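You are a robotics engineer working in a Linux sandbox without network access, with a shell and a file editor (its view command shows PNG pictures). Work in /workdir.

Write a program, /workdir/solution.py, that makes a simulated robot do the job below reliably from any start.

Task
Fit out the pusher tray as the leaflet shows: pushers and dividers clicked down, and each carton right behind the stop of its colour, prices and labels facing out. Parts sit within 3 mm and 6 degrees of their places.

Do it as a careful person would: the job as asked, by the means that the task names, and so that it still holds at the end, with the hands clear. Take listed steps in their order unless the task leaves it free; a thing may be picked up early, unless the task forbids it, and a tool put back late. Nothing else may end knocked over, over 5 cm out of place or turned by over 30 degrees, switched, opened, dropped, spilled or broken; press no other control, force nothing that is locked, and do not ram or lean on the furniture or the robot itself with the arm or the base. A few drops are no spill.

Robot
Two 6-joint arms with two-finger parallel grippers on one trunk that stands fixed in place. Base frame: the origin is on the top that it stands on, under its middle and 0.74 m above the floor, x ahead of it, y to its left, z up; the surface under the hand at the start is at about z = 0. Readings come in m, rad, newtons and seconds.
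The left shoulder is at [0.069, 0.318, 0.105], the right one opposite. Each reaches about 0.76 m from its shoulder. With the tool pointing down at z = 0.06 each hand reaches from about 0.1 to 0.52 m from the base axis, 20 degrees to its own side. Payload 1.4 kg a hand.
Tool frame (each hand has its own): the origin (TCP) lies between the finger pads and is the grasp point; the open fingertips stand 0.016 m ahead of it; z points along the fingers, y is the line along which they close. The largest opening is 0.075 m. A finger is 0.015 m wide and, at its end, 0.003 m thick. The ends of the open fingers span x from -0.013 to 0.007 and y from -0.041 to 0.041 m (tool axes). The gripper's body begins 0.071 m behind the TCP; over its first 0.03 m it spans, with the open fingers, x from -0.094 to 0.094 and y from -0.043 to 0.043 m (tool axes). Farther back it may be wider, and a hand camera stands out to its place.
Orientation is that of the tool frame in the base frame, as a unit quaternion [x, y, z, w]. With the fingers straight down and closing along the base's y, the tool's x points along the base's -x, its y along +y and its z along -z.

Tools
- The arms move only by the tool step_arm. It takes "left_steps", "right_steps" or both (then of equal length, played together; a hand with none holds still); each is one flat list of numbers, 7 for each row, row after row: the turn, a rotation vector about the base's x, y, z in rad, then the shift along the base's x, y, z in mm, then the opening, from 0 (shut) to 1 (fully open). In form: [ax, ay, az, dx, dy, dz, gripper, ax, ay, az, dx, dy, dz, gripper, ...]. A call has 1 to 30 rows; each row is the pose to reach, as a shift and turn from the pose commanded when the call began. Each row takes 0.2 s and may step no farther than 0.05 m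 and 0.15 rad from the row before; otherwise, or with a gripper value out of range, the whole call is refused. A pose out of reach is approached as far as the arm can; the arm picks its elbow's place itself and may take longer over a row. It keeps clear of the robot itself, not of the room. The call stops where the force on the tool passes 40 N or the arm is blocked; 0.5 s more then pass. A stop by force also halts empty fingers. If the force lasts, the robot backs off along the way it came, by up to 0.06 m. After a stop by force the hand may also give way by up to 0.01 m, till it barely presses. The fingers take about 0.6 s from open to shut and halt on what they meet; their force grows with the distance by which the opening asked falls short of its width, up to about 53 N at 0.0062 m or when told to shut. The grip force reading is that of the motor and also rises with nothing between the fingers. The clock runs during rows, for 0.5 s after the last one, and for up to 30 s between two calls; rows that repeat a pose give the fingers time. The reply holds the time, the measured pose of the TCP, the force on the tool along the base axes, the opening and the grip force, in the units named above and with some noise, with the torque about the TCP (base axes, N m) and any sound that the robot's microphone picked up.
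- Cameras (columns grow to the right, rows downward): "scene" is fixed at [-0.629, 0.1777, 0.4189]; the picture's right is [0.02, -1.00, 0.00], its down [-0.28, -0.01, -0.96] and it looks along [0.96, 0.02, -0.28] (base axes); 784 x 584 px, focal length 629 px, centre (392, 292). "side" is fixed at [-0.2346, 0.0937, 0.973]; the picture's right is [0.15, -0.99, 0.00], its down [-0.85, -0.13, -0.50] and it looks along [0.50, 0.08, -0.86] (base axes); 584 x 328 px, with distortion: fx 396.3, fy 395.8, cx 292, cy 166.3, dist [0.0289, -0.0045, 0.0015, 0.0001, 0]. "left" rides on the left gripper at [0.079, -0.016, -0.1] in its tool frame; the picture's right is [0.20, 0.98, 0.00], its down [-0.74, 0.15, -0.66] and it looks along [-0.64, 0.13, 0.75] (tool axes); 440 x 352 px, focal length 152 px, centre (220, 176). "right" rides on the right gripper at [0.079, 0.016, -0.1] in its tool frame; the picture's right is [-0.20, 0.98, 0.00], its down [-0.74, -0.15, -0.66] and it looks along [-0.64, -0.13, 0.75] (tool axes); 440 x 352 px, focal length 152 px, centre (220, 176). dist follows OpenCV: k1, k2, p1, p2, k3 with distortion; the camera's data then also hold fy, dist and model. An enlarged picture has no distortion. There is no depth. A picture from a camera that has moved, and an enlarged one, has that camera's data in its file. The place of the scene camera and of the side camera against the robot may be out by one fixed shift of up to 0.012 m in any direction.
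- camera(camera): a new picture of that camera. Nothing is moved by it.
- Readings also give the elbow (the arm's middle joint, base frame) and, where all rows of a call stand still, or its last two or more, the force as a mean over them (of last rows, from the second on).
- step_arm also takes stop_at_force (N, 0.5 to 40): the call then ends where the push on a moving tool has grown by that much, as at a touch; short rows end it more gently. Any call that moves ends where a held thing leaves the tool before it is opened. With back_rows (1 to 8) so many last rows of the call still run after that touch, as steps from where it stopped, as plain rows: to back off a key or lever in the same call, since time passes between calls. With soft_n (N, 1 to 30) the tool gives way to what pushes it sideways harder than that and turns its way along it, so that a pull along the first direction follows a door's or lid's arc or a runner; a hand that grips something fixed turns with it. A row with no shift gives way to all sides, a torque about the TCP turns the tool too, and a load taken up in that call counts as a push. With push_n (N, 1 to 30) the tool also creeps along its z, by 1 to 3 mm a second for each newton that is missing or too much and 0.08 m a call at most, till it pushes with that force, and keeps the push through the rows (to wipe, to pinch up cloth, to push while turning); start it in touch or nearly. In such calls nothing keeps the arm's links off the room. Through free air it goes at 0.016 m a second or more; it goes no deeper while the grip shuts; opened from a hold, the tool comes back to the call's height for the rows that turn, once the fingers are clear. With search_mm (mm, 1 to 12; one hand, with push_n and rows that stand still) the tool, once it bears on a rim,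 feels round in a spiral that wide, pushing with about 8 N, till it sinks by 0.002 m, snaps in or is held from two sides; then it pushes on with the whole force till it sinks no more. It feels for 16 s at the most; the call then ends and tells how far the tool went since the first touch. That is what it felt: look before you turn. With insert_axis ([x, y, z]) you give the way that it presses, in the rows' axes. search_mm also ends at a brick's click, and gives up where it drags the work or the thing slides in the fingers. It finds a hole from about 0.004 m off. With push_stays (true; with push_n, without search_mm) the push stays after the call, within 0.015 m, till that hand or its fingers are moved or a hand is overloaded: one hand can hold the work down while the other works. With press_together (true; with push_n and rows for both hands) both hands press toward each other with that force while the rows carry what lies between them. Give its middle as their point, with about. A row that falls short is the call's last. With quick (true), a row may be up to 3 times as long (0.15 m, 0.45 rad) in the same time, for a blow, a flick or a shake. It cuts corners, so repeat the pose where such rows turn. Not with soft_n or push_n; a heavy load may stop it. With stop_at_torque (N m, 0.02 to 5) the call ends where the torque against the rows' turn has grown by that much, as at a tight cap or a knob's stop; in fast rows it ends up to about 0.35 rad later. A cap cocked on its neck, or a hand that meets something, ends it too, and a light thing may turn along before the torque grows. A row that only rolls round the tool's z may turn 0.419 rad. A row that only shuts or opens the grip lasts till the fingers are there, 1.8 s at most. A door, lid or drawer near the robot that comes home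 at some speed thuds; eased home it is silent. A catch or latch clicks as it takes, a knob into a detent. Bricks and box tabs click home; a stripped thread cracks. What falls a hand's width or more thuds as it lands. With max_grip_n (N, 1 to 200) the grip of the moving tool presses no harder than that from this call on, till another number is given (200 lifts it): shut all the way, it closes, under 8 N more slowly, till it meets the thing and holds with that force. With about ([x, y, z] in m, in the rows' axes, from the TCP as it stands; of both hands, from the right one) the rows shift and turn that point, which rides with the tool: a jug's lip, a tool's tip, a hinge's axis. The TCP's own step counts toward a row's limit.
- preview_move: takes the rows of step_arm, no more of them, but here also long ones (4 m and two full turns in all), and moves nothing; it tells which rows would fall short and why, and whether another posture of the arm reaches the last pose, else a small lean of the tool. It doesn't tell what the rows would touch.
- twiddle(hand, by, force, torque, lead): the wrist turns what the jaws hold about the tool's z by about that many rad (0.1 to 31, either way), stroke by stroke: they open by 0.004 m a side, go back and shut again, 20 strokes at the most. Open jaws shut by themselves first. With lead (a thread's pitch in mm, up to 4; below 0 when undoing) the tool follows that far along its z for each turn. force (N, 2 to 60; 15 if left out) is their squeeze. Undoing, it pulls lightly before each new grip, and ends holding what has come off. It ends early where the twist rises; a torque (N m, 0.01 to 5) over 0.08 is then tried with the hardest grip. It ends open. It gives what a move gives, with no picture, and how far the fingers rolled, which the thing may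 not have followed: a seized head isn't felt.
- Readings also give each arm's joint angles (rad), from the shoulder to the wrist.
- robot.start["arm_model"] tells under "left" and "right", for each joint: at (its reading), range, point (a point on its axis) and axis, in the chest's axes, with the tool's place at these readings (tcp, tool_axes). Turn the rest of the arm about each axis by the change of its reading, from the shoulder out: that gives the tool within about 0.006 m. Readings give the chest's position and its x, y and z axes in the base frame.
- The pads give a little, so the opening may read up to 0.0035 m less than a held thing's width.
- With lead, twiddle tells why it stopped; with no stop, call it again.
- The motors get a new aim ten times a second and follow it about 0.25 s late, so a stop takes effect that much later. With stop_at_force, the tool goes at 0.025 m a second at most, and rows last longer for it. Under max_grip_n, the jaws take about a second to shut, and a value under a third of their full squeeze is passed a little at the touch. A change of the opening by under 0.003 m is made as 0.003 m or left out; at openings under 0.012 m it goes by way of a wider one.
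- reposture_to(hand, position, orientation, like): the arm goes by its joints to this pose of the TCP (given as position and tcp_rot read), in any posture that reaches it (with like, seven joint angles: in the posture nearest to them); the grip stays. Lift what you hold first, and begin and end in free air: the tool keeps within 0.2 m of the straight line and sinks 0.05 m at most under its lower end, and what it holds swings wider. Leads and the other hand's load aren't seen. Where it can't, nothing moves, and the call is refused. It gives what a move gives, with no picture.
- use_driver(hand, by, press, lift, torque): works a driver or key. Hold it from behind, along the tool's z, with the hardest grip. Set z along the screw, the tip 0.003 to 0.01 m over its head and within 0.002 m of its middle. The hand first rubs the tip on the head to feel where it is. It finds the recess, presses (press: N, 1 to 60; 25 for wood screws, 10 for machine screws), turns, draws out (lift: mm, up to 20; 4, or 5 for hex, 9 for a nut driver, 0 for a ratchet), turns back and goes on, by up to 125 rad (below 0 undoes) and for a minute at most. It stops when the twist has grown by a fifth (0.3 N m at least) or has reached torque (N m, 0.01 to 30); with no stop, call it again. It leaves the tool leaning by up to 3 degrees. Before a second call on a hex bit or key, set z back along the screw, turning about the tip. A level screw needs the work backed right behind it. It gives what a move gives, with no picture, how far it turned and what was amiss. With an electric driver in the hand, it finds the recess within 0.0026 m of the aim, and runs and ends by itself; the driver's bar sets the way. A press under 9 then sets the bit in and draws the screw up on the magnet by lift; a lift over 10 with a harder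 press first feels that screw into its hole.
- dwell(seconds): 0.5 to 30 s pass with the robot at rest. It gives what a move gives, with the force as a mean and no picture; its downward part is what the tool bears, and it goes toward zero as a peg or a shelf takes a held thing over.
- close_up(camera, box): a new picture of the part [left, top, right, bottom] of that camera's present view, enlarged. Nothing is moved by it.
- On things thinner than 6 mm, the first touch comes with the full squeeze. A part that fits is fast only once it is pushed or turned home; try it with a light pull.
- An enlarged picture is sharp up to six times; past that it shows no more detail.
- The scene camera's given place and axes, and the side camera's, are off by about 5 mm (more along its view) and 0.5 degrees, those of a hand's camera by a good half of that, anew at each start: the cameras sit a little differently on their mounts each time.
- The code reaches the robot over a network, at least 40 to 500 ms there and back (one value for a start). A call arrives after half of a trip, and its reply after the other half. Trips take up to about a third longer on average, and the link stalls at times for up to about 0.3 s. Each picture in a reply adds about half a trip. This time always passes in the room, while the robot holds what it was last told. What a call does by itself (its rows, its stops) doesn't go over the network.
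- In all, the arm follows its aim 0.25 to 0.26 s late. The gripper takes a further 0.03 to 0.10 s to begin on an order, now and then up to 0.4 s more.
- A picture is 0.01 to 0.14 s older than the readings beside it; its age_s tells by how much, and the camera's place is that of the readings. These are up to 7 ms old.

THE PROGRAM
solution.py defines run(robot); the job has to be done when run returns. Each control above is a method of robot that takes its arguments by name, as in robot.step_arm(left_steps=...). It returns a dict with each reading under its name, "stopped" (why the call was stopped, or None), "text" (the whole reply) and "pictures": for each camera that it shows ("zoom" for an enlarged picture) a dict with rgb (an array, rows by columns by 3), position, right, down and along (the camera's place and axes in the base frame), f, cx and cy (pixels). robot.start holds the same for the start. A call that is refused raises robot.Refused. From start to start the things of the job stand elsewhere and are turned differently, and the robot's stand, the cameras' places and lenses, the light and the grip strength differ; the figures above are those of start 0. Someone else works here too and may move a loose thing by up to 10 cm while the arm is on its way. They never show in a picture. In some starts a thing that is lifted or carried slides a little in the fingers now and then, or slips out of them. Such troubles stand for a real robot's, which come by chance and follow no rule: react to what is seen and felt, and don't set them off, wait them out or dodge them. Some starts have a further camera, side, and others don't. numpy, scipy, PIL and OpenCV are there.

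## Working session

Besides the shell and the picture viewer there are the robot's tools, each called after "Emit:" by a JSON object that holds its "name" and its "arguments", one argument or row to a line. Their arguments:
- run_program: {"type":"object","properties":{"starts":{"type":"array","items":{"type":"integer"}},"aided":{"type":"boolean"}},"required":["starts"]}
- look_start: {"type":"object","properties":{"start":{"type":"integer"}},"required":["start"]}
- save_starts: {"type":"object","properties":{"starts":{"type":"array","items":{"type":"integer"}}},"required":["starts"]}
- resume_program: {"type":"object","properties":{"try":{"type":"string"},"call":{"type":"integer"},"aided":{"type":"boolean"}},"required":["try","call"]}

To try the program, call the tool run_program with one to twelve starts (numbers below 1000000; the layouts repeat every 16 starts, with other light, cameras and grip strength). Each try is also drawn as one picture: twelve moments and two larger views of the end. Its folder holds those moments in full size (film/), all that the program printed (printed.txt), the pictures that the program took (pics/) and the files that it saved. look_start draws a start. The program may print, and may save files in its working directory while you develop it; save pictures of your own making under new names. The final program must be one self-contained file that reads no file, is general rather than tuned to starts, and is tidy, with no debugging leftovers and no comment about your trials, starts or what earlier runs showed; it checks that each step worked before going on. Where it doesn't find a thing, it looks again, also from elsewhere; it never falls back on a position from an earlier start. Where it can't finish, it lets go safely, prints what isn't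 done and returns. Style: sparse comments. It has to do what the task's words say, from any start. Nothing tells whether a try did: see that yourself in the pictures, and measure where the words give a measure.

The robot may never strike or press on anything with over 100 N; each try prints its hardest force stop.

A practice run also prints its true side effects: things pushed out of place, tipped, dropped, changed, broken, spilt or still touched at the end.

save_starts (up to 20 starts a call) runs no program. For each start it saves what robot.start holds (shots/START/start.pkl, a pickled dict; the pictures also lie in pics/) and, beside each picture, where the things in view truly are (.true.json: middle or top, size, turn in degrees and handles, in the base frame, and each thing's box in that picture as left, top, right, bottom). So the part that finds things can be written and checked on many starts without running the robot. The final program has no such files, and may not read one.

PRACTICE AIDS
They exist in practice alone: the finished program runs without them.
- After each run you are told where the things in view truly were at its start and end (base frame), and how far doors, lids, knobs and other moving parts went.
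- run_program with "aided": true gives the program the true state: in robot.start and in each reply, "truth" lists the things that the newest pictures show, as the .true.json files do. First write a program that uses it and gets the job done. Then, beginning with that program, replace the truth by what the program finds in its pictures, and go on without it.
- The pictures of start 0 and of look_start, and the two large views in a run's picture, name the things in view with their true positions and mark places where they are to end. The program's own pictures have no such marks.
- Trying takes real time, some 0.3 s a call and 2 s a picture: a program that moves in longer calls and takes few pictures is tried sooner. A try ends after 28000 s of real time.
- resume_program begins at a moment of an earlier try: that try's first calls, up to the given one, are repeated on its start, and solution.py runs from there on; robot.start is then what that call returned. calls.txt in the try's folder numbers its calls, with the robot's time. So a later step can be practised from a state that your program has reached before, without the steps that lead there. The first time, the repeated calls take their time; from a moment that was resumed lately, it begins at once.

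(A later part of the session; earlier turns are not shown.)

```bash
cd /workdir; cat src/30_fit.py src/35_adjust.py src/40_space.py
```

```text
# ---------------------------------------------------------------- fitting shapes to pictures

class Picture:
    """One picture, balanced so that the table has its usual colour."""

    def __init__(self, data, table):
        self.f, self.centre, self.table = data['f'], np.array([data['cx'], data['cy']]), table
        self.raw, self.size = data['rgb'], np.array(data['rgb'].shape[1::-1])

    @property
    @lru_cache(maxsize=16)
    def rgb(self):
        return cv2.GaussianBlur(self.raw * np.float32(TABLE / self.table), (0, 0), 0.7)

    @cached_property
    def stuff(self):
        stuff, raw = classify(cv2.GaussianBlur(self.rgb, (0, 0), 0.7)), cv2.blur(self.raw, (3, 3))
        stuff[(stuff <= STUFF['grey']) & (raw[..., 0] > 247) & (raw[..., 2] < 0.93 * raw[..., 1])] = STUFF['table']
        table = np.uint8(stuff == STUFF['table'])
        return stuff * (table == cv2.erode(table, np.ones((5, 5))))

    def pixel(self, X):
        return self.centre + self.f * X[..., :2] / np.maximum(X[..., 2:], 0.005)

    def ray(self, uv):
        return unit(np.concatenate([(uv - self.centre) / self.f, np.ones(uv.shape[:-1] + (1,))], -1))

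    def shows(self, X, border=3):
        uv = self.pixel(X)
        return (X[..., 2] > 0.02) & (uv > border).all(-1) & (uv < self.size - border).all(-1)

    def sample(self, uv):
        q = (np.atleast_3d(uv) if uv.ndim == 3 else uv[:, None]).astype(np.float32) - 0.5
        out = cv2.remap(self.rgb, q[..., 0], q[..., 1], cv2.INTER_LINEAR, borderMode=cv2.BORDER_REPLICATE)
        return out if uv.ndim == 3 else out[:, 0]


STUFF = {name: k for k, name in enumerate(('other', 'table', 'grey', 'dark', 'unchanged', 'wood', 'red', 'green', 'blue'))}


def classify(rgb):
    r, g, b = np.moveaxis(np.log(rgb + 4), -1, 0)
    light, warm, red = g - np.log(TABLE[1]), g - b, r - g
    tan = warm + 1.5 * red + 0.08 * light
    tests = {'blue': r - b < -0.15, 'green': red < -0.15, 'red': red > 0.55, 'wood': (red > 0.2) & (tan > 0.68),
             'dark': (light < -0.65) & (tan < 0.4), 'grey': tan < 0.375, 'table': (tan > 0.405) & (tan < 0.68)}
    return np.select(list(tests.values()), [STUFF[name] for name in tests]).astype(np.uint8)


def table_colour(rgb):
    c = cv2.blur(rgb, (5, 5))[::3, ::3].reshape(-1, 3) + 1.0
    warm, red = np.log(c[:, 1] / c[:, 2]), np.log(c[:, 0] / c[:, 1])
    likely = (warm > 0.12) & (warm < 0.7) & (red > -0.08) & (red < 0.33) & (c[:, 1] > 70) & (c[:, 0] < 250)
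    if likely.sum() < 50:
        return np.array(TABLE, float)
    c, warm = c[likely], warm[likely]
    keep = (c[:, 1] >= np.percentile(c[:, 1], 45))
    keep &= warm >= np.percentile(warm[keep], 40)
    return np.median(c[keep], axis=0)


def cast(scene, eye, rays):
    """Distance to the first thing along each ray, and the colour to be expected there."""
    depth = np.where(rays[:, 2] < -1e-3, -eye[2] / np.minimum(rays[:, 2], -1e-3), 9.0)
    rgb = np.tile(np.array(TABLE, float), (len(rays), 1))
    for T, shape in scene:
        to = place(T, shape.middle) - eye
        along = rays @ to
        idx = np.flatnonzero((to @ to - along ** 2 < shape.radius ** 2) & (along > -shape.radius))
        if not len(idx):
            continue
        normals = shape.planes[..., :3].transpose(1, 2, 0)
        height = (place(inv(T), eye) @ normals + shape.planes[..., 3].T).astype(np.float32)[:, None]
        slope = (rays[idx] @ T[:3, :3]).astype(np.float32) @ normals
        t = -height / np.where(slope == 0, np.float32(1e-9), slope)
        entry = np.where(slope < 0, t, -9)
        near, far = entry.max(0), np.where(slope < 0, 9, t).min(0)
        near[(near > far) | (near < 0)] = 99
        k, i = near.argmin(1), np.arange(len(idx))
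        hit = near[i, k] < depth[idx]
        k, i = k[hit], i[hit]
        upness = shape.planes[k, entry[:, i, k].argmax(0), :3] @ T[2, :3]
        depth[idx[i]] = near[i, k]
        rgb[idx[i]] = shape.rgb[k] * (0.65 + 0.35 * upness[:, None].clip(-0.3, 1))
    return depth, rgb


def outline(shape, eye, step):
    """Points on the edges that face the eye, about step rad apart, and the edges' directions."""
    e = shape.edges
    n = np.round(np.linalg.norm(unit(e[:, :3] - eye) - unit(e[:, 3:6] - eye), axis=1) / step)
    n = n.clip(3 if len(shape.solids) == 1 else 1, 80).astype(int)
    k = np.repeat(np.arange(len(e)), n)
    t = (np.arange(len(k)) - np.repeat(np.cumsum(n) - n, n) + 0.5) / n[k]
    return (k, t) + edge_points(e[k], t, eye)


def edge_points(e, t, eye):
    P = e[:, :3] + t[:, None] * (e[:, 3:6] - e[:, :3])
    view = unit(eye - P)
    a, b = (view * e[:, 6:9]).sum(1), (view * e[:, 9:12]).sum(1)
    crease = (a > 0) & (b > 0)
    wa, wb = np.where(crease, 1, np.abs(b)), np.where(crease, 1, np.abs(a))
    P = P + e[:, 12:] * unit(wa[:, None] * e[:, 6:9] + wb[:, None] * e[:, 9:12])
    return P, unit(e[:, 3:6] - e[:, :3]), (a > 0) | (b > 0), crease


class Edges:
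    """The visible edge points of a shape in one picture, and where the picture has them."""

    def __init__(self, pic, C, T, shape, others, step=7):
        self.pic, self.C = pic, C
        M = inv(C) @ T
        k, t, P, D, facing, crease = outline(shape, inv(M)[:3, 3], step / pic.f)
        keep = facing & pic.shows(place(M, P))
        k, t, P, D, crease = k[keep], t[keep], P[keep], D[keep], crease[keep]
        X, D = place(M, P), D @ M[:3, :3].T
        uv = pic.pixel(X)
        normal = unit(pic.pixel(X + 1e-4 * D) - uv)[:, ::-1] * (1, -1)
        scale = np.abs(((pic.pixel(X + 1e-4 * unit(np.cross(X, D))) - uv) * normal).sum(1)) / 1e-4
        aside = normal * np.maximum(1.2, 1.0 * MM * scale)[:, None]
        rays = pic.ray(np.vstack([uv - aside, uv + aside, uv])) @ C[:3, :3].T
        depth, rgb = cast([(T, shape)] + others, C[:3, 3], rays)
        depth, rgb = depth.reshape(3, -1), np.log(rgb + 10).reshape(3, -1, 3)
        contrast = rgb[1] - rgb[0]
        far = np.linalg.norm(X, axis=1)
        keep = (depth[2] > far - 3 * MM) & (depth.min(0) > far - 20 * MM) & (np.linalg.norm(contrast, axis=1) > 0.1)
        self.k, self.t, self.P, self.normal, self.scale = k[keep], t[keep], P[keep], normal[keep], scale[keep]
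        self.contrast, self.trust = contrast[keep], np.where(crease[keep], 0.4, 1.0)

    def search(self, T, reach):
        """Looks across each edge for the step in colour that it should make."""
        uv = self.pic.pixel(place(inv(self.C) @ T, self.P))
        width = np.maximum(1.0, reach * self.scale)
        half = int(min(2.5 * width.max(), 60)) + 3
        s = np.arange(-half, half + 1.0)
        line = uv[:, None] + s[:, None] * self.normal[:, None]
        along = (self.normal[:, ::-1] * (1, -1))[:, None]
        colour = sum(self.pic.sample(line + o * along) for o in (-2, 0, 2)) / 3 + 10
        change = colour[:, 2:] - colour[:, :-2]
        level = cv2.blur(colour, (7, 1))[:, 1:-1].mean(2)
        light = self.contrast.mean(1)[:, None]
        step = np.where(np.abs(light) > 0.3, change.mean(2) * np.sign(light), np.abs(change.mean(2)))
        hue = self.contrast - light
        vivid = np.linalg.norm(hue, axis=1)[:, None]
        tint = (np.log(colour[:, 2:] / colour[:, :-2]) * unit(hue)[:, None]).sum(2) * (vivid > 0.08)
        step = step + 1.5 * level * tint
        strength, s = step / level * np.where(vivid > 0.5, (5 * tint / vivid.clip(0.5) - 0.5).clip(0, 1), 1), s[1:-1]
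        peak = np.zeros(step.shape, bool)
        peak[:, 1:-1] = (step[:, 1:-1] >= step[:, :-2]) & (step[:, 1:-1] > step[:, 2:])
        merit = peak * strength.clip(0, 0.35) * np.exp(-0.5 * (s / width[:, None]) ** 2)
        i, j = np.arange(len(uv)), merit.argmax(1).clip(1, len(s) - 2)
        a, b, c = step[i, j - 1], step[i, j], step[i, j + 1]
        self.miss = s[j] + (0.5 * (a - c) / np.minimum(a - 2 * b + c, -1e-9)).clip(-0.5, 0.5)
        self.found = uv + self.miss[:, None] * self.normal
        self.clear = ((strength[i, j] - 0.04) / 0.12).clip(0, 1) * peak[i, j]

    def equations(self, T, reach):
        M = inv(self.C) @ T
        X, n = place(M, self.P), self.normal
        r = ((self.found - self.pic.pixel(X)) * n).sum(1)
        G = np.c_[n, -(n * X[:, :2]).sum(1) / X[:, 2]] * (self.pic.f / X[:, 2:]) @ M[:3, :3]
        J = np.c_[G, np.cross(self.P, G)]
        sd = np.maximum(np.hypot(0.4, 0.15 * MM * self.scale), 0.4 * reach * self.scale)
        w = self.trust * self.clear / sd ** 2 / (1 + (r / sd) ** 2)
        return (J * w[:, None]).T @ J, J.T @ (w * r)

    def agreement(self):
        tolerance = np.hypot(0.8, 0.35 * MM * self.scale)
        return (self.trust * self.clear * np.exp(-0.5 * (self.miss / tolerance) ** 2)).sum(), self.trust.sum()


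class Fit:
    """A shape's pose fitted to views [(picture, camera pose, other things in the way)]."""

    def __init__(self, views, shape, T, prior, reaches, step=7):
        mean, info = prior
        self.info, self.edges = np.zeros((6, 6)), []
        built = None
        for reach in np.array(reaches) * MM:
            if built is None or np.abs(place(T, shape.corners) - place(built, shape.corners)).max() > 1.5 * MM:
                built = T
                self.edges = [e for e in (Edges(pic, C, T, shape, others, step) for pic, C, others in views) if len(e.P)]
            if not self.edges:
                break
            for e in self.edges:
                e.search(T, reach)
            for _ in range(2):
                self.info, g = map(sum, zip(*(e.equations(T, reach) for e in self.edges)))
                T = T @ nudge(np.linalg.solve(0.2 * self.info + info, 0.2 * g + info @ offset(T, mean)))
        for e in self.edges:
            e.search(T, 0.7 * MM)
        self.T = T
        self.hits, self.seen = np.sum([(0, 0)] + [e.agreement() for e in self.edges], axis=0)
        self.score = self.hits / (self.seen + 5)


def belief(T, across, up, tilt, spin):
    """A prior about T with spreads in the base's axes: sideways, upward, tilting and turning."""
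    R = np.kron(np.eye(2), T[:3, :3])
    return T, R.T @ np.diag(1 / np.array([across, across, up, tilt, tilt, spin]) ** 2) @ R


# ---------------------------------------------------------------- calibrating the arms from what they see

TRIM_SPREAD = np.r_[[0.7 * DEG] * 3, [2.5 * DEG] * 3, [1 * DEG] * 4, [2 * MM] * 3, [0.3 * DEG] * 3, [15 * MM] * 3]
CAMERA_NOISE = np.diag(np.r_[[0.8 * MM] * 3, [0.17 * DEG] * 3] ** 2)
SHAPE_NOISE = np.diag(np.r_[[0.4 * MM] * 3, [0.2 * DEG] * 3] ** 2)


def twist(D):
    return np.concatenate([D[..., :3, 3], (D[..., [2, 0, 1], [1, 2, 0]] - D[..., [1, 2, 0], [2, 0, 1]]) / 2], -1)


def adjoint(T):
    A = np.kron(np.eye(2), T[:3, :3])
    A[:3, 3:] = np.cross(T[:3, 3], T[:3, :3].T).T
    return A


def effect(pose_of, trim):
    """How each entry of the trim moves a pose, in that pose's axes."""
    back = inv(pose_of(trim))
    return np.array([twist(back @ pose_of(trim + d)) for d in 1e-5 * np.eye(len(trim))]).T / 1e-5


def trim_prior(arm):
    """The readings' angles may be far off, but their position is nearly right in front of the arm."""
    J = effect(lambda trim: arm.chain(np.array([0, 0.2, 1.6, 1.3, PI / 2, 0]), trim)[3], 0 * arm.trim)[:3]
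    return np.diag(TRIM_SPREAD ** -2) + J.T @ J / (5 * MM) ** 2


class Spot:
    """Where a thing rests, until it is next moved."""

    def __init__(self, T):
        self.T = T


class Sighting:
    """A resting thing's pose as fitted to one shot."""

    def __init__(self, shot, spot, fit):
        self.arm, self.q, self.effect, self.spot = shot.arm, shot.q, shot.effect, spot
        self.M = inv(shot.C) @ fit.T
        self.A = adjoint(inv(self.M))
        self.weight = np.linalg.inv(np.linalg.inv(0.2 * fit.info + np.eye(6)) + SHAPE_NOISE
                                    + self.A @ CAMERA_NOISE @ self.A.T)


def adjust(arms, sightings, rounds=2):
    """Solves for the arms' trims and the places of the things together."""
    spots = list(dict.fromkeys(s.spot for s in sightings))
    sizes = [len(arm.trim) for arm in arms] + [3] * len(spots)
    column = dict(zip(arms + spots, np.split(np.arange(sum(sizes)), np.cumsum(sizes)[:-1])))
    prior = block_diag(*map(trim_prior, arms), np.eye(3 * len(spots)))
    for _ in range(rounds):
        H, g = prior.copy(), prior @ np.concatenate([arm.trim for arm in arms] + [np.zeros(3 * len(spots))])
        for s in sightings:
            T = s.spot.T
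            r = twist(inv(T) @ s.arm.camera(s.q) @ s.M)
            J = np.c_[s.A @ s.effect, -block_diag(T[:2, :3].T, T[2:3, :3].T)]
            W = s.weight / (1 + r @ s.weight @ r / 12)
            i = np.r_[column[s.arm], column[s.spot]]
            H[np.ix_(i, i)] += J.T @ W @ J
            g[i] += J.T @ W @ r
        d = -np.linalg.solve(H, g)
        for arm in arms:
            arm.trim = arm.trim + d[column[arm]]
        for spot in spots:
            x, y, a = d[column[spot]]
            spot.T = frame(spot.T[:3, 3] + (x, y, 0), rotm((0, 0, a)) @ spot.T[:3, :3])


# ---------------------------------------------------------------- keeping clear

AMPLE = 0.03


def room(movers, obstacles, stride=1):
    """The least room between moving shapes [(poses, shape)] and fixed ones [(pose, shape)], for each pose."""
    least = np.full(len(movers[0][0]), AMPLE)
    if not obstacles:
        return least
    if len(least) > 400:
        return np.concatenate([room([(poses[k:k + 400], shape) for poses, shape in movers], obstacles, stride)
                               for k in range(0, len(least), 400)])
    middles = np.array([place(T, shape.middle) for T, shape in obstacles])
    radii = np.array([shape.radius for _, shape in obstacles])
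    for poses, shape in movers:
        P = carried(poses, shape.middle[None])[:, 0]
        near = cdist(middles, P) < radii[:, None] + shape.radius + AMPLE
        for k in np.flatnonzero(near.any(1)):
            back, other = inv(obstacles[k][0]), obstacles[k][1]
            i = np.flatnonzero(near[k])
            i = i[other.distance(place(back, P[i])) < shape.radius + least[i]]
            if len(i):
                M = (back @ poses[i])[:, :3].swapaxes(0, 1).astype(np.float32)
                X = M[..., :3] @ shape.points[::stride].T + M[..., 3:]
                d = (np.abs(X - other.middle[:, None, None]) - other.half[:, None, None]).max(0)
                close = d < least[i, None]
                d[close] = other.distance(X[:, close].T)
                least[i] = np.minimum(least[i], d.min(1))
    return least


def lowest(movers):
    return np.min([carried(poses, shape.corners)[..., 2].min(-1) for poses, shape in movers], axis=0)


class Space:
    """What one arm has to keep clear of; its load is (pose in the tool's frame, shape)."""

    def __init__(self, arm, obstacles, load=None, floor=0.0):
        self.arm, self.obstacles, self.load, self.floor = arm, obstacles, load, floor

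    def hand(self, body):
        return body[:4] + ([(body[2][0] @ self.load[0], self.load[1])] if self.load else [])

    def height(self, Q):
        return lowest(self.hand(self.arm.body(Q, self.arm.gap)))

    def clearance(self, Q, gap, grazing=False):
        """The room in each posture; grazing lets the fingers and the load touch the table."""
        body = self.arm.body(Q, gap)
        hand, links = self.hand(body), body[4:]
        back = inv(links[0][0])
        own = np.minimum(room(hand, [(frame(self.arm.foot), ARM_FOOT)]),
                         room([(back @ T, shape) for T, shape in hand], [(np.eye(4), LINKS[0])]))
        return np.min([room(hand, self.obstacles), room(links, self.obstacles) - 5 * MM, own - 7 * MM,
                       lowest(hand[2:4] if grazing else hand) - self.floor], axis=0)

    def route(self, start, goal, gap):
        """Waypoints from start to goal that keep clear, or None."""
        nodes = np.array([start, goal])
        ends = self.clearance(nodes, gap)
        rng = np.random.default_rng(1)
        weights, passes = np.array([1.5, 1, 1, 0.8, 0.7, 0.4]), {}

        def passable(i, j, margin):
            Q = np.linspace(nodes[i], nodes[j], int(np.abs((nodes[i] - nodes[j]) * weights).sum() / 0.06) + 4)
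            ease = [r - 2 * MM + 0.03 * np.abs(Q - q).sum(1) for r, q in zip(ends, (start, goal))]
            need = np.minimum(margin, np.minimum(*ease))
            return all((self.clearance(Q[k::4], gap) >= need[k::4]).all() for k in (2, 0, 1, 3))

        for margin, count in ((0.022, 0), (0.022, 40), (0.018, 80), (0.012, 120), (np.clip(ends.min() - MM, 0.004, 0.008), 0)):
            t = rng.uniform(-0.4, 1.4, (4 * count, 1)).clip(0, 1)
            Q = start + t * (goal - start) + rng.normal(size=(len(t), 6)) * rng.uniform(0.03, 0.5, t.shape)
            Q[:, 1] -= rng.uniform(0, 0.6, len(Q))
            Q = Q[slack(Q) > 0.05][:count]
            if len(Q):
                nodes = np.vstack([nodes, Q[self.clearance(Q, gap) > margin]])
            cost = cdist(nodes * weights, nodes * weights) + 0.2
            for _ in range(60):
                path = shortest(cost, 0, 1)
                if not path:
                    break
                for i, j in zip(path, path[1:]):
                    if (i, j, margin) not in passes:
                        passes[i, j, margin] = passes[j, i, margin] = passable(i, j, margin)
                    if not passes[i, j, margin]:
                        cost[i, j] = cost[j, i] = 0
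                        break
                else:
                    return list(nodes[path[1:]])
        return None


def shortest(cost, start, goal):
    before = dijkstra(cost, indices=start, return_predecessors=True)[1]
    path = [goal]
    while before[path[0]] >= 0:
        path.insert(0, before[path[0]])
    return path if path[0] == start else None
```

```bash
cd /workdir; cat src/42_kinds.py src/45_shot.py src/47_find.py src/50_world.py
```

```text
# ---------------------------------------------------------------- kinds of things

def rests_of(shape):
    """The poses in which a shape stays on a level top."""
    weights = [ConvexHull(s.corners).volume for s in shape.solids]
    centre = np.average([s.corners.mean(0) for s in shape.solids], axis=0, weights=weights)
    rests = []
    for *n, d in ConvexHull(shape.corners).equations:
        T = frame((0, 0, -d), Rotation.align_vectors([-UP], [n])[0].as_matrix())
        P, c = place(T, shape.corners), place(T, centre)
        margin = -(ConvexHull(P[P[:, 2] < 0.1 * MM, :2]).equations @ (*c[:2], 1)).max()
        if margin > 0.12 * c[2] and not any(R[2, :3] @ T[2, :3] > 0.995 for R in rests):
            rests.append(T)
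    return sorted(rests, key=lambda T: -T[2, 2])


class Grasp:
    """The tool's pose on a thing, the width between the pads, their squeeze and how unwelcome the grasp is."""

    def __init__(self, G, width, squeeze, cost):
        self.G, self.width, self.squeeze, self.cost, self.mates = G, width, squeeze, cost, {}
        self.opening, self.parting = min(OPEN, width + 0.024), min(OPEN, width + 0.011)


def pinch(point, axis, width, bite=8, squeeze=200, cost=0.0):
    """Grasps from all round a closing axis, with the fingertips so far beyond the point (mm)."""
    k = 'xyz'.index(axis)
    y, z = np.eye(3)[k], np.eye(3)[k - 1]
    G = frame(np.array(point) * MM, np.c_[np.cross(y, z), y, z])
    return [Grasp(G @ turn(y=a * DEG) @ turn(z=roll) @ shift(z=(bite - 16) * MM), width * MM, squeeze, cost)
            for a in range(0, 360, 15) for roll in (0, PI)]


class Kind:
    """A sort of thing. Its flips leave its shape as it is; its marks tell them apart."""

    def __init__(self, name, shape, stuff, axes='', rests=None, marks=None, pinches=()):
        self.name, self.shape, self.marks, self.pinches = name, shape, marks, pinches
        self.stuff = [STUFF[s] for s in stuff]
        self.flips = [np.eye(4)] + [frame(shape.middle) @ turn(**{a: PI}) @ frame(-shape.middle) for a in axes]
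        self.rests = rests or rests_of(shape)

    def distance(self, A, B):
        P = self.shape.corners
        return min(np.linalg.norm(place(A @ F, P) - place(B, P), axis=1).max() for F in self.flips)

    def settled(self, T):
        """The nearest pose of rest."""
        m = place(T, self.shape.middle)
        R = min((R @ F for R in self.rests for F in self.flips),
                key=lambda R: np.linalg.norm(R[2, :3] - T[2, :3]) + 10 * abs(place(R, self.shape.middle)[2] - m[2]))
        R = turn(z=yaw_of(T @ inv(R))) @ R
        return shift(*(m - place(R, self.shape.middle))[:2]) @ R

    def at_rest(self, T, within=MM):
        return self.distance(self.settled(T), T) < within

    @cached_property
    def grasps(self):
        """The grasps in which only the pads touch the thing."""
        grasps = sum(self.pinches, [])
        G, width = np.array([g.G for g in grasps]), np.array([g.width for g in grasps])
        body = [(G, PALM)] + [(G @ shift(0.079, y, -0.1), CAMERA) for y in (-0.016, 0.016)]
        own = [(np.eye(4), self.shape)]
        fine = (room(fingers(G, width + 6 * MM), own) > 0.5 * MM) & (room(body, own) > 8 * MM)
        return list(itertools.compress(grasps, fine))

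    @cached_property
    def probes(self):
        """Points on the thing and points just beside it."""
        rng = np.random.default_rng(0)
        on = rng.permutation(self.shape.skin(0.007))
        off = on[rng.integers(len(on), size=3000)] + unit(rng.normal(size=(3000, 3))) * 0.018
        return on, off[self.shape.distance(off) > 0.011]

    @cached_property
    def templates(self):
        """Each pose of rest on the table with the probes in it, one of which is over the origin."""
        templates = []
        for R in self.rests:
            raised = place(R, self.shape.corners)[:, 2].min() > 0.005
            if raised or any(np.allclose((R @ F)[2], S[2], atol=0.004) for S, _, _ in templates for F in self.flips):
                continue
            on, off = (P[np.abs(P[:, 2] - 0.049) < 0.05] for P in (place(R, P) for P in self.probes))
            anchor = on[np.linalg.norm((on[:110] - on.mean(0))[:, :2], axis=1).argmin()] * (1, 1, 0)
            templates.append((shift(*-anchor) @ R, on[:110] - anchor, off[:70] - anchor))
        return templates


def marks(shape, front, back):
    """Points on both faces, their normals, and whether they are printed over; front and back take x and z in mm."""
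    w, d, h = shape.corners.max(0) / MM
    x, z = np.mgrid[8 - w:w - 7.9:(w - 8) / 2, 4:h - 3:4].reshape(2, -1)
    return (np.vstack([np.c_[x, 0 * x + y, z] for y in (-d, d)]) * MM, np.repeat([(0, -1, 0), (0, 1, 0)], len(x), 0),
            np.r_[front(x, z), back(x, z)])


def stop_kind(c):
    price = marks(STOPS[c], lambda x, z: abs(z - 31) < 9, lambda x, z: z < 0)
    side = WIDTH[c] / 2 - 9
    pinches = [pinch((x, 0, z), 'y', 4, bite, cost=abs(x) / 40 + (z != 34) / 2)
               for x in (-side, 0, side) for z, bite in ((39, 6), (34, 8), (10, 8))]
    pinches += [pinch((0, 0, 22), 'x', WIDTH[c], 2, 20, 1), pinch((0, 0, 22), 'z', 44, 2, 20, 1)]
    return Kind(c + ' stop', STOPS[c], [c], 'zxy', [shift(z=0.012)] + rests_of(STOPS[c]), price, pinches)


def carton_kind(c):
    label = marks(CARTONS[c], lambda x, z: (abs(z - 71) < 16) | (np.hypot(x, z - 33) < 0.28 * WIDTH[c]),
                  lambda x, z: abs(z - 18.5) < 13)
    pinches = [pinch((x, 0, z), 'y', 30, 8, 9, 0.1 * (x != 0)) for x, z in ((0, 77), (-9, 77), (9, 77), (0, 48), (0, 19))]
    pinches += [pinch((0, 0, z), 'x', WIDTH[c], 8, 9, (WIDTH[c] - 36) / 30) for z in (77, 48, 19)]
    return Kind(c + ' carton', CARTONS[c], [c], 'zxy', marks=label, pinches=pinches)


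UPRIGHT = [np.eye(4)]
TRAY_KIND = Kind('tray', TRAY, ['dark'], rests=UPRIGHT, pinches=[pinch((x, 84.3, 21), 'y', 8, 6) for x in (-25, 9)])
LEAFLET_KIND = Kind('leaflet', LEAFLET, ['grey', 'dark'], rests=UPRIGHT)
HOLDER_KIND = Kind('stop holder', HOLDER, ['wood'], 'z', UPRIGHT)
PUSHER_KIND = Kind('pusher', PUSHER, ['grey', 'dark'], pinches=[
    pinch((0, 65, 20), 'x', 25), pinch((0, 70, 23), 'x', 25, cost=0.6), pinch((0, -45, 5), 'x', 28, 3, cost=3), pinch((0, 0, 5), 'x', 28, 3, cost=3),
    pinch((0, -45, 5), 'z', 10, 6, cost=2), pinch((0, 0, 5), 'z', 10, 6, cost=2)])
DIVIDER_KIND = Kind('divider', DIVIDER, ['grey'], 'z', pinches=[
    *(pinch((0, y, 34), 'x', 3, cost=(y / 50) ** 2) for y in (-60, -25, 0, 25, 60)),
    *(pinch((0, y, 26), 'z', 52, 5, 25, 1 + (y / 50) ** 2) for y in (-40, 0, 40))])
STOP_KINDS = {c: stop_kind(c) for c in LANES}
CARTON_KINDS = {c: carton_kind(c) for c in LANES}


# ---------------------------------------------------------------- looking

class Shot:
    """The pictures that a hand camera took from one place."""

    def __init__(self, arm, other, data):
        self.arm, self.q = arm, backward(camera_pose(data) @ inv(arm.mount), arm.foot)
        self.postures = [(arm, self.q, arm.gap), (other, other.q, other.gap)]
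        self.effect = effect(lambda trim: arm.camera(self.q, trim), arm.trim)
        arm.tables.append(table_colour(data['rgb']))
        self.wide = Picture(data, np.median(arm.tables[:30], axis=0))
        self.pictures, self.correction = [self.wide], np.eye(4)

    @property
    def C(self):
        return self.correction @ self.arm.camera(self.q)

    def robot(self):
        return MAST + [piece for arm, q, gap in self.postures
                       for piece in arm.body(q, gap) + [(frame(arm.foot), ARM_FOOT)]]

    def views(self, others):
        C, others = self.C, others + self.robot()
        return [(pic, C, others) for pic in self.pictures]

    def detail(self, P, scene):
        """For each point the picture that shows it best, its place there and the pixels to a metre (0 if hidden)."""
        C = self.C
        X = place(inv(C), P)
        far = np.linalg.norm(X, axis=1)
        f = np.array([pic.f * pic.shows(X) for pic in self.pictures])
        best, fine = f.argmax(0), f.max(0) / far
        i = np.flatnonzero(fine)
        fine[i] *= cast(scene + self.robot(), C[:3, 3], unit(P[i] - C[:3, 3]))[0] > far[i] - 4 * MM
        return best, np.array([pic.pixel(X) for pic in self.pictures])[best, np.arange(len(P))], fine

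    def enlarge(self, middle, size):
        corner = np.clip(middle - size / 2, 0, self.wide.size - size)
        reply = self.arm.robot.close_up(camera=self.arm.side, box=np.r_[corner, corner + size].astype(int).tolist())
        self.pictures.append(Picture(reply['pictures']['zoom'], self.wide.table))

    def enlarge_on(self, P):
        X = place(inv(self.C), P)
        uv = self.wide.pixel(X[self.wide.shows(X)])
        if len(uv):
            share = max(((np.ptp(uv, axis=0) + 30) / self.wide.size).max(), 0.17)
            if share < 0.75:
                self.enlarge((uv.min(0) + uv.max(0)) / 2, share * self.wide.size)


def lookouts(arm):
    """Postures with the camera looking down from above all that stands on the table."""
    Q = np.random.default_rng(0).uniform((-2.4, -0.9, 0.7, 0.7, 1.0, -1.9), (2.7, 0.9, 2.4, 1.45, 2.14, 1.9), (9000, 6))
    hand = arm.hand(arm.tool(Q), OPEN)
    return Q[(lowest(hand) > 0.13) & (hand[0][0][:, 2, 2] < -0.55)]


def sharpness(C, P):
    """How well cameras at C would show the points, from 0 to 1, if nothing stood between."""
    X = carried(inv(C), P)
    far = np.linalg.norm(X, axis=-1)
    u, v = X[..., 0] / X[..., 2], X[..., 1] / X[..., 2]
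    inside = (X[..., 2] > 0) & (np.abs(u) < 1.25) & (v > -1.05) & (v < -0.12)
    steep = (C[..., 2, 3:] - P[:, 2]) / far
    return inside * np.minimum(1, 0.3 / far) ** 2 * ((steep - 0.35) / 0.3).clip(0, 1)


class Evidence:
    """What the shots say fills each cell over the table, leaving out what known things explain."""

    CELL = np.array([0.005, 0.005, 0.008])

    def __init__(self, shots, known, area):
        low, high = area.min(0)[:2] - 0.14, area.max(0)[:2] + 0.14
        self.origin = np.r_[low, 0.004]
        self.size = np.r_[np.ceil((high - low) / self.CELL[:2]), 13].astype(int)
        self.P = P = np.float32(self.origin) + np.indices(self.size, np.float32).reshape(3, -1).T * np.float32(self.CELL)
        self.inside = (cKDTree(area[:, :2]).query(P[::13, :2])[0] < 0.075).reshape(self.size[:2])
        self.votes = np.zeros((len(STUFF), len(P)), np.float32)
        for shot in shots:
            C, scene = shot.C, known + shot.robot()
            X = place(np.float32(inv(C)), P)
            far = np.linalg.norm(X, axis=1)
            left = (far < 0.65) & (C[2, 3] - P[:, 2] > 0.33 * far)
            for pic in shot.pictures[::-1]:
                i = np.flatnonzero(left)
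                i = i[pic.shows(X[i], 1)]
                left[i] = False
                grid = np.stack(np.meshgrid(*(np.arange(2, n, 4) for n in pic.size)), -1)
                depth, rgb = cast(scene, C[:3, 3], pic.ray(grid.reshape(-1, 2)) @ C[:3, :3].T)
                depth = cv2.erode(depth.reshape(grid.shape[:2]), np.ones((3, 3)))
                expected = cv2.dilate(classify(rgb).reshape(depth.shape), np.ones((3, 3)))
                u, v = pic.pixel(X[i]).astype(int).T
                stuff, cell = pic.stuff[v, u], (v // 4, u // 4)
                stuff[(stuff == STUFF['dark']) & (stuff == expected[cell])] = STUFF['unchanged']
                new = (far[i] < depth[cell] + 0.005) & ((stuff == STUFF['table']) | (stuff != expected[cell]))
                self.votes[stuff[new], i[new]] += np.minimum(1, pic.f / far[i[new]] / 900)
        for T, shape in known:
            self.explain(T, shape)

    def explain(self, T, shape):
        corners, votes = place(T, shape.corners), self.votes[:STUFF['red']] if shape in (TRAY, HOLDER) else self.votes
        near = np.flatnonzero(((self.P > corners.min(0) - 0.02) & (self.P < corners.max(0) + 0.02)).all(1))
        for i in np.array_split(near, len(near) // 5000 + 1):
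            votes[:, i[shape.distance(place(inv(T), self.P[i])) < min(0.002 + 0.04 * shape.radius, 0.015)]] = 0

    def field(self, kind):
        """How much each cell is like the kind, apart from patches that are too broad for it."""
        against = self.votes[STUFF['table']] + self.votes[STUFF['unchanged']] * (0.1 if STUFF['dark'] in kind.stuff else 1)
        E = (self.votes[kind.stuff].sum(0) - 1.5 * against) / (self.votes.sum(0) + 0.3)
        E, n = E.reshape(self.size), int(2 * np.median(kind.shape.half) / self.CELL[0]) + 7
        return E - 0.7 * cv2.morphologyEx(E, cv2.MORPH_OPEN, cv2.getStructuringElement(cv2.MORPH_ELLIPSE, (n, n))).clip(0)

    def support(self, E, kind, poses):
        """How well the shape in these poses matches a field."""
        on, off = (E[(*np.moveaxis(np.round((carried(poses, P[:150]) - self.origin) / self.CELL).astype(int)
                                   .clip(0, self.size - 1), -1, 0),)] for P in kind.probes)
        return on.mean(-1) - np.maximum(1.1 * off, 0.15 * off).mean(-1) + 40 * lowest([(poses, kind.shape)]).clip(None, 0)

    def askew(self, kind, count):
        """The best poses at any height and slant, as of a thing that has fallen on others."""
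        E, rng, found = self.field(kind), np.random.default_rng(count), []
        for T in [T for level in (0, 2, 4, 7) for T in self.guesses(kind, 5, level=level)]:
            middle, mean, spread = place(T, kind.shape.middle), np.zeros(6), np.r_[[0.01] * 3, 0.3, 0.3, 0.15]
            for _ in range(8):
                D = rng.normal(mean, spread, (300, 6))
                X = np.tile(T, (len(D), 1, 1))
                X[:, :3] = Rotation.from_rotvec(D[:, 3:]).as_matrix() @ shifted(T, -middle)[:3]
                X = shifted(X, middle + D[:, :3])
                score = self.support(E, kind, X)
                best = D[np.argsort(-score)[:30]]
                mean, spread = best.mean(0), 1.15 * best.std(0)
            found.append((score.max(), X[score.argmax()]))
        return [T for _, T in sorted(found, key=lambda f: -f[0])[:count]]

    def guesses(self, kind, count, yaws=np.arange(0, 360, 5) * DEG, level=0):
        """The poses of rest, so many cells over the table, in which the kind's shape matches the cells best."""
        pad = int(kind.shape.radius / self.CELL[0]) + 6
        E = np.pad(self.field(kind)[..., level:], ((pad, pad), (pad, pad), (0, level)))
        strides, found = np.array(E.strides) // E.itemsize, []
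        for R, on, off in kind.templates:
            layer = int(on[np.linalg.norm(on[:, :2], axis=1).argmin(), 2] / self.CELL[2])
            cells = np.argwhere(cv2.dilate(E[..., layer].copy(), np.ones((3, 3))) * np.pad(self.inside, pad) > 0.2)
            for yaw in yaws if len(cells) else []:
                a, b = (np.take(E, (cells @ strides[:2])[:, None] + (np.round(
                    (place(turn(z=yaw), P) - (0, 0, 0.004)) / self.CELL).astype(int) @ strides)) for P in (on, off))
                score = a.mean(1) - np.maximum(1.1 * b, 0.15 * b).mean(1)
                for k in np.argsort(-score)[:150]:
                    if score[k] > 0:
                        found.append((score[k], *self.origin[:2] + (cells[k] - pad) * self.CELL[:2], yaw, R))
        guesses, places = [], []
        for score, x, y, yaw, R in sorted(found, key=lambda f: -f[0])[:5000]:
            T = flat(x, y, yaw, level * self.CELL[2]) @ R
            near = [S for S, at in zip(guesses, places) if np.hypot(x - at[0], y - at[1]) < 0.07]
            if len(near) < 4 and all(kind.distance(T, S) > 0.014 + 0.05 * kind.shape.radius for S in near):
                guesses.append(T)
                places.append((x, y))
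                if len(guesses) == count:
                    break
        return guesses


class Match:
    """A guess of where a thing rests, fitted to the shots that show it best. One that is askew may rise and tilt."""

    def __init__(self, kind, T, shots, others, reach=8, most=4):
        shape = kind.shape
        P = place(T, shape.points[::len(shape.points) // 50 + 1])
        worth = [np.minimum(shot.detail(P, others)[2], 1200).mean() for shot in shots]
        shots = [shots[i] for i in np.argsort(worth)[::-1][:most] if worth[i] > max(60, 0.4 * max(worth))]
        views = [[v for v in shot.views(others) if v[0].shows(place(inv(v[1]), P)).any()] for shot in shots]
        level, across = kind.at_rest(T), 1.5 * reach * MM
        up, tilt = (1.2 * MM, 0.4 * DEG) if level else (across, 0.02 * reach)
        prior = belief(T, across, up, tilt, across / shape.radius)
        T = Fit([v for some in views for v in some], shape, T, prior, np.geomspace(reach, 2, 5), 11).T
        prior = belief(T, 2.5 * MM, 2 * MM, 0.5 * DEG, 1 * DEG)
        self.fits = {shot: Fit(some, shape, T, prior, (3, 2, 1.3, 0.8)) for shot, some in zip(shots, views)}
        self.kind, self.T = kind, kind.settled(T) if level or kind.at_rest(T, 4 * MM) else T
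        self.seen = sum(fit.seen for fit in self.fits.values())
        self.score = sum(fit.hits for fit in self.fits.values()) / max(self.seen + 10, 90)


def facing(kind, T, shots, others):
    """The flip of a pose that fits the print on the thing best, and by how much."""
    P, normals, printed = kind.marks
    merit = np.array([-6.0 * ((T @ F)[2, 2] < -0.5) for F in kind.flips])
    for shot in shots:
        if np.linalg.norm(shot.C[:3, 3] - T[:3, 3]) < 0.45 and shot.wide.shows(place(inv(shot.C), T[:3, 3])):
            for k, F in enumerate(kind.flips):
                X = place(T @ F, P)
                slant = (unit(shot.C[:3, 3] - X) * (normals @ (T @ F)[:3, :3].T)).sum(1)
                best, uv, fine = shot.detail(X, others)
                weight = (fine * slant / 300 - 0.4).clip(0, 1)
                i = np.flatnonzero(weight)
                stuff = np.array([pic.stuff for pic in shot.pictures])[(best[i], *uv[i].astype(int).T[::-1])]
                merit[k] -= 0.2 * weight[i] @ np.where(stuff == STUFF['wood'], 0.5, (stuff != kind.stuff[0]) != printed[i])
    order = np.argsort(-merit)
    return kind.flips[order[0]], merit[order[0]] - merit[order[1]]


# ---------------------------------------------------------------- the table and what stands on it

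CRUISE = 0.13
CANOPY = Shape([box(-170, 170, -150, 140, 0, 350)])


class Thing:
    """A thing of the job: not found, resting at a spot, held by an arm or fitted into the tray."""

    def __init__(self, kind):
        self.kind, self.shape, self.name = kind, kind.shape, kind.name
        self.spot = self.arm = self.grasp = self.grip = self.seat = self.last = self.home = None
        self.failed_holds, self.presses_due, self.clicked, self.match = [], [], False, 0.0

    @property
    def T(self):
        if self.arm:
            return self.arm.tool() @ self.grip
        if self.seat:
            return self.spot.T @ self.seat.at
        return self.spot and self.spot.T

    def take(self, arm, grasp, grip):
        self.leave(None)
        self.arm, self.grasp, self.grip, self.match, arm.load = arm, grasp, grip, 0.0, self

    def regrip(self, T):
        """Notes where the held thing is in the tool's frame."""
        self.grip, self.grasp = T, Grasp(inv(T), self.grasp.width, self.grasp.squeeze, 0.0)

    def leave(self, spot, seat=None):
        if self.T is not None:
            self.last = self.T
        if self.arm:
            self.arm.load = None
        self.arm, self.spot, self.seat = None, spot, seat


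class World:
    """What is known of the things, and how the arms get about among them."""

    def __init__(self, robot):
        self.robot = robot
        self.arms = [Arm(robot, side) for side in ('left', 'right')]
        kinds = [TRAY_KIND, LEAFLET_KIND, HOLDER_KIND, *CARTON_KINDS.values(), *STOP_KINDS.values()]
        self.things = [Thing(kind) for kind in kinds + 3 * [PUSHER_KIND] + 4 * [DIVIDER_KIND]]
        self.tray, self.leaflet, self.holder = self.things[:3]
        self.bounds, self.floor, self.table = [], 0.1, None

    def other(self, arm):
        return self.arms[arm is self.arms[0]]

    def scene(self, *but):
        return [(t.T, t.shape) for t in self.things if t.T is not None and t not in but]

    def fixtures(self, but=None):
        return self.bounds + MAST + [(frame(arm.foot), ARM_FOOT) for arm in self.arms if arm is not but]

    def space(self, arm, but=None, parked=False):
        """What the arm has to keep clear of, with the other arm as it stands or parked."""
        other, load = self.other(arm), arm.load is not but and arm.load
        body = other.body(self.rest_posture(other), OPEN) if parked else other.body(other.q, other.gap)
        return Space(arm, self.scene(but, arm.load, self.leaflet) + self.fixtures(arm) + body,
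                     load and (load.grip, load.shape), self.floor)

    def free_spots(self, thing, count):
        """Upright poses, well clear of all else, on the part of the table that is known to be there."""
        low, high = self.table.min_bound, self.table.max_bound
        X = np.array([flat(*p) for p in np.random.default_rng(0).uniform((*low, 0), (*high, 2 * PI), (20 * count, 3))])
        corners = carried(X, thing.shape.corners)[..., :2]
        X = X[(corners @ self.table.equations[:, :2].T + self.table.equations[:, 2]).max((1, 2)) < 0]
        return X[room([(X, thing.shape)], self.scene(thing) + self.fixtures()) >= AMPLE][:count]

    def rest_posture(self, arm):
        side = np.sign(arm.foot[1])
        Q = np.array([(side * a, -0.62 - back, 1.95 + back, 1.42, PI / 2, 0)
                      for back in (0, 0.25, 0.45) for a in (1.0, 0.5, 1.6, 2.2, 0)] + [(side * 2.5, 0, 1.5, 1.35, PI / 2, 0)])
        body = arm.body(Q, OPEN)
        over_tray = room(body, [(self.tray.T, CANOPY)] if self.tray.spot else [])
        return Q[(np.minimum(room(body, self.bounds + MAST), 0.025) + 0.1 * over_tray).argmax()]

    def travel(self, arm, q, opening=None):
        space, gap = self.space(arm), max(arm.gap, opening or 0)
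        for floor in (min(CRUISE, *space.height(np.array([arm.aim, q]))) - 0.024, 0):
            space.floor = max(floor, self.floor)
            waypoints = space.route(arm.aim, q, gap)
            if waypoints:
                return arm.move(waypoints + [q], opening)
        raise NoWay(f'no free way for the {arm.side} arm')

    def ladder(self, arm, T, gap):
        """Postures straight up from a tool pose, to above all that stands on the table if the arm gets there."""
        poses = shifted(T, np.arange(0, 0.17, 0.016)[:, None] * UP)
        Q, space = arm.leaning(poses, poses[:, :3, 3]), self.space(arm)
        fine = slack(Q) > -0.4
        Q[1:] = Q[1:].clip(np.maximum(LOW, (-9, -9, BEND + 0.3, -9, -9, -9)) + 0.01, HIGH - 0.01)
        clear = space.clearance(Q, gap, True)
        fine &= clear > np.minimum(0.012, np.maximum.accumulate(clear) - 3 * MM)
        fine[1:] &= space.height(Q[:-1]) < CRUISE
        fine[0] = True
        return list(Q[np.logical_and.accumulate(fine)])

    def descend(self, arm, T, opening=None):
        self.park(self.other(arm))
        rungs = self.ladder(arm, T, opening or arm.gap)
        self.travel(arm, rungs[-1], opening)
        if len(rungs) > 1:
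            arm.move(rungs[-2::-1] + rungs[:1])

    def ascend(self, arm):
        rungs = self.ladder(arm, arm.tool(arm.aim), arm.gap)
        if len(rungs) > 1:
            arm.move(rungs[1:])

    def park(self, arm):
        q = self.rest_posture(arm)
        if np.abs(arm.aim - q).max() > 0.1:
            self.ascend(arm)
            self.travel(arm, q)
```

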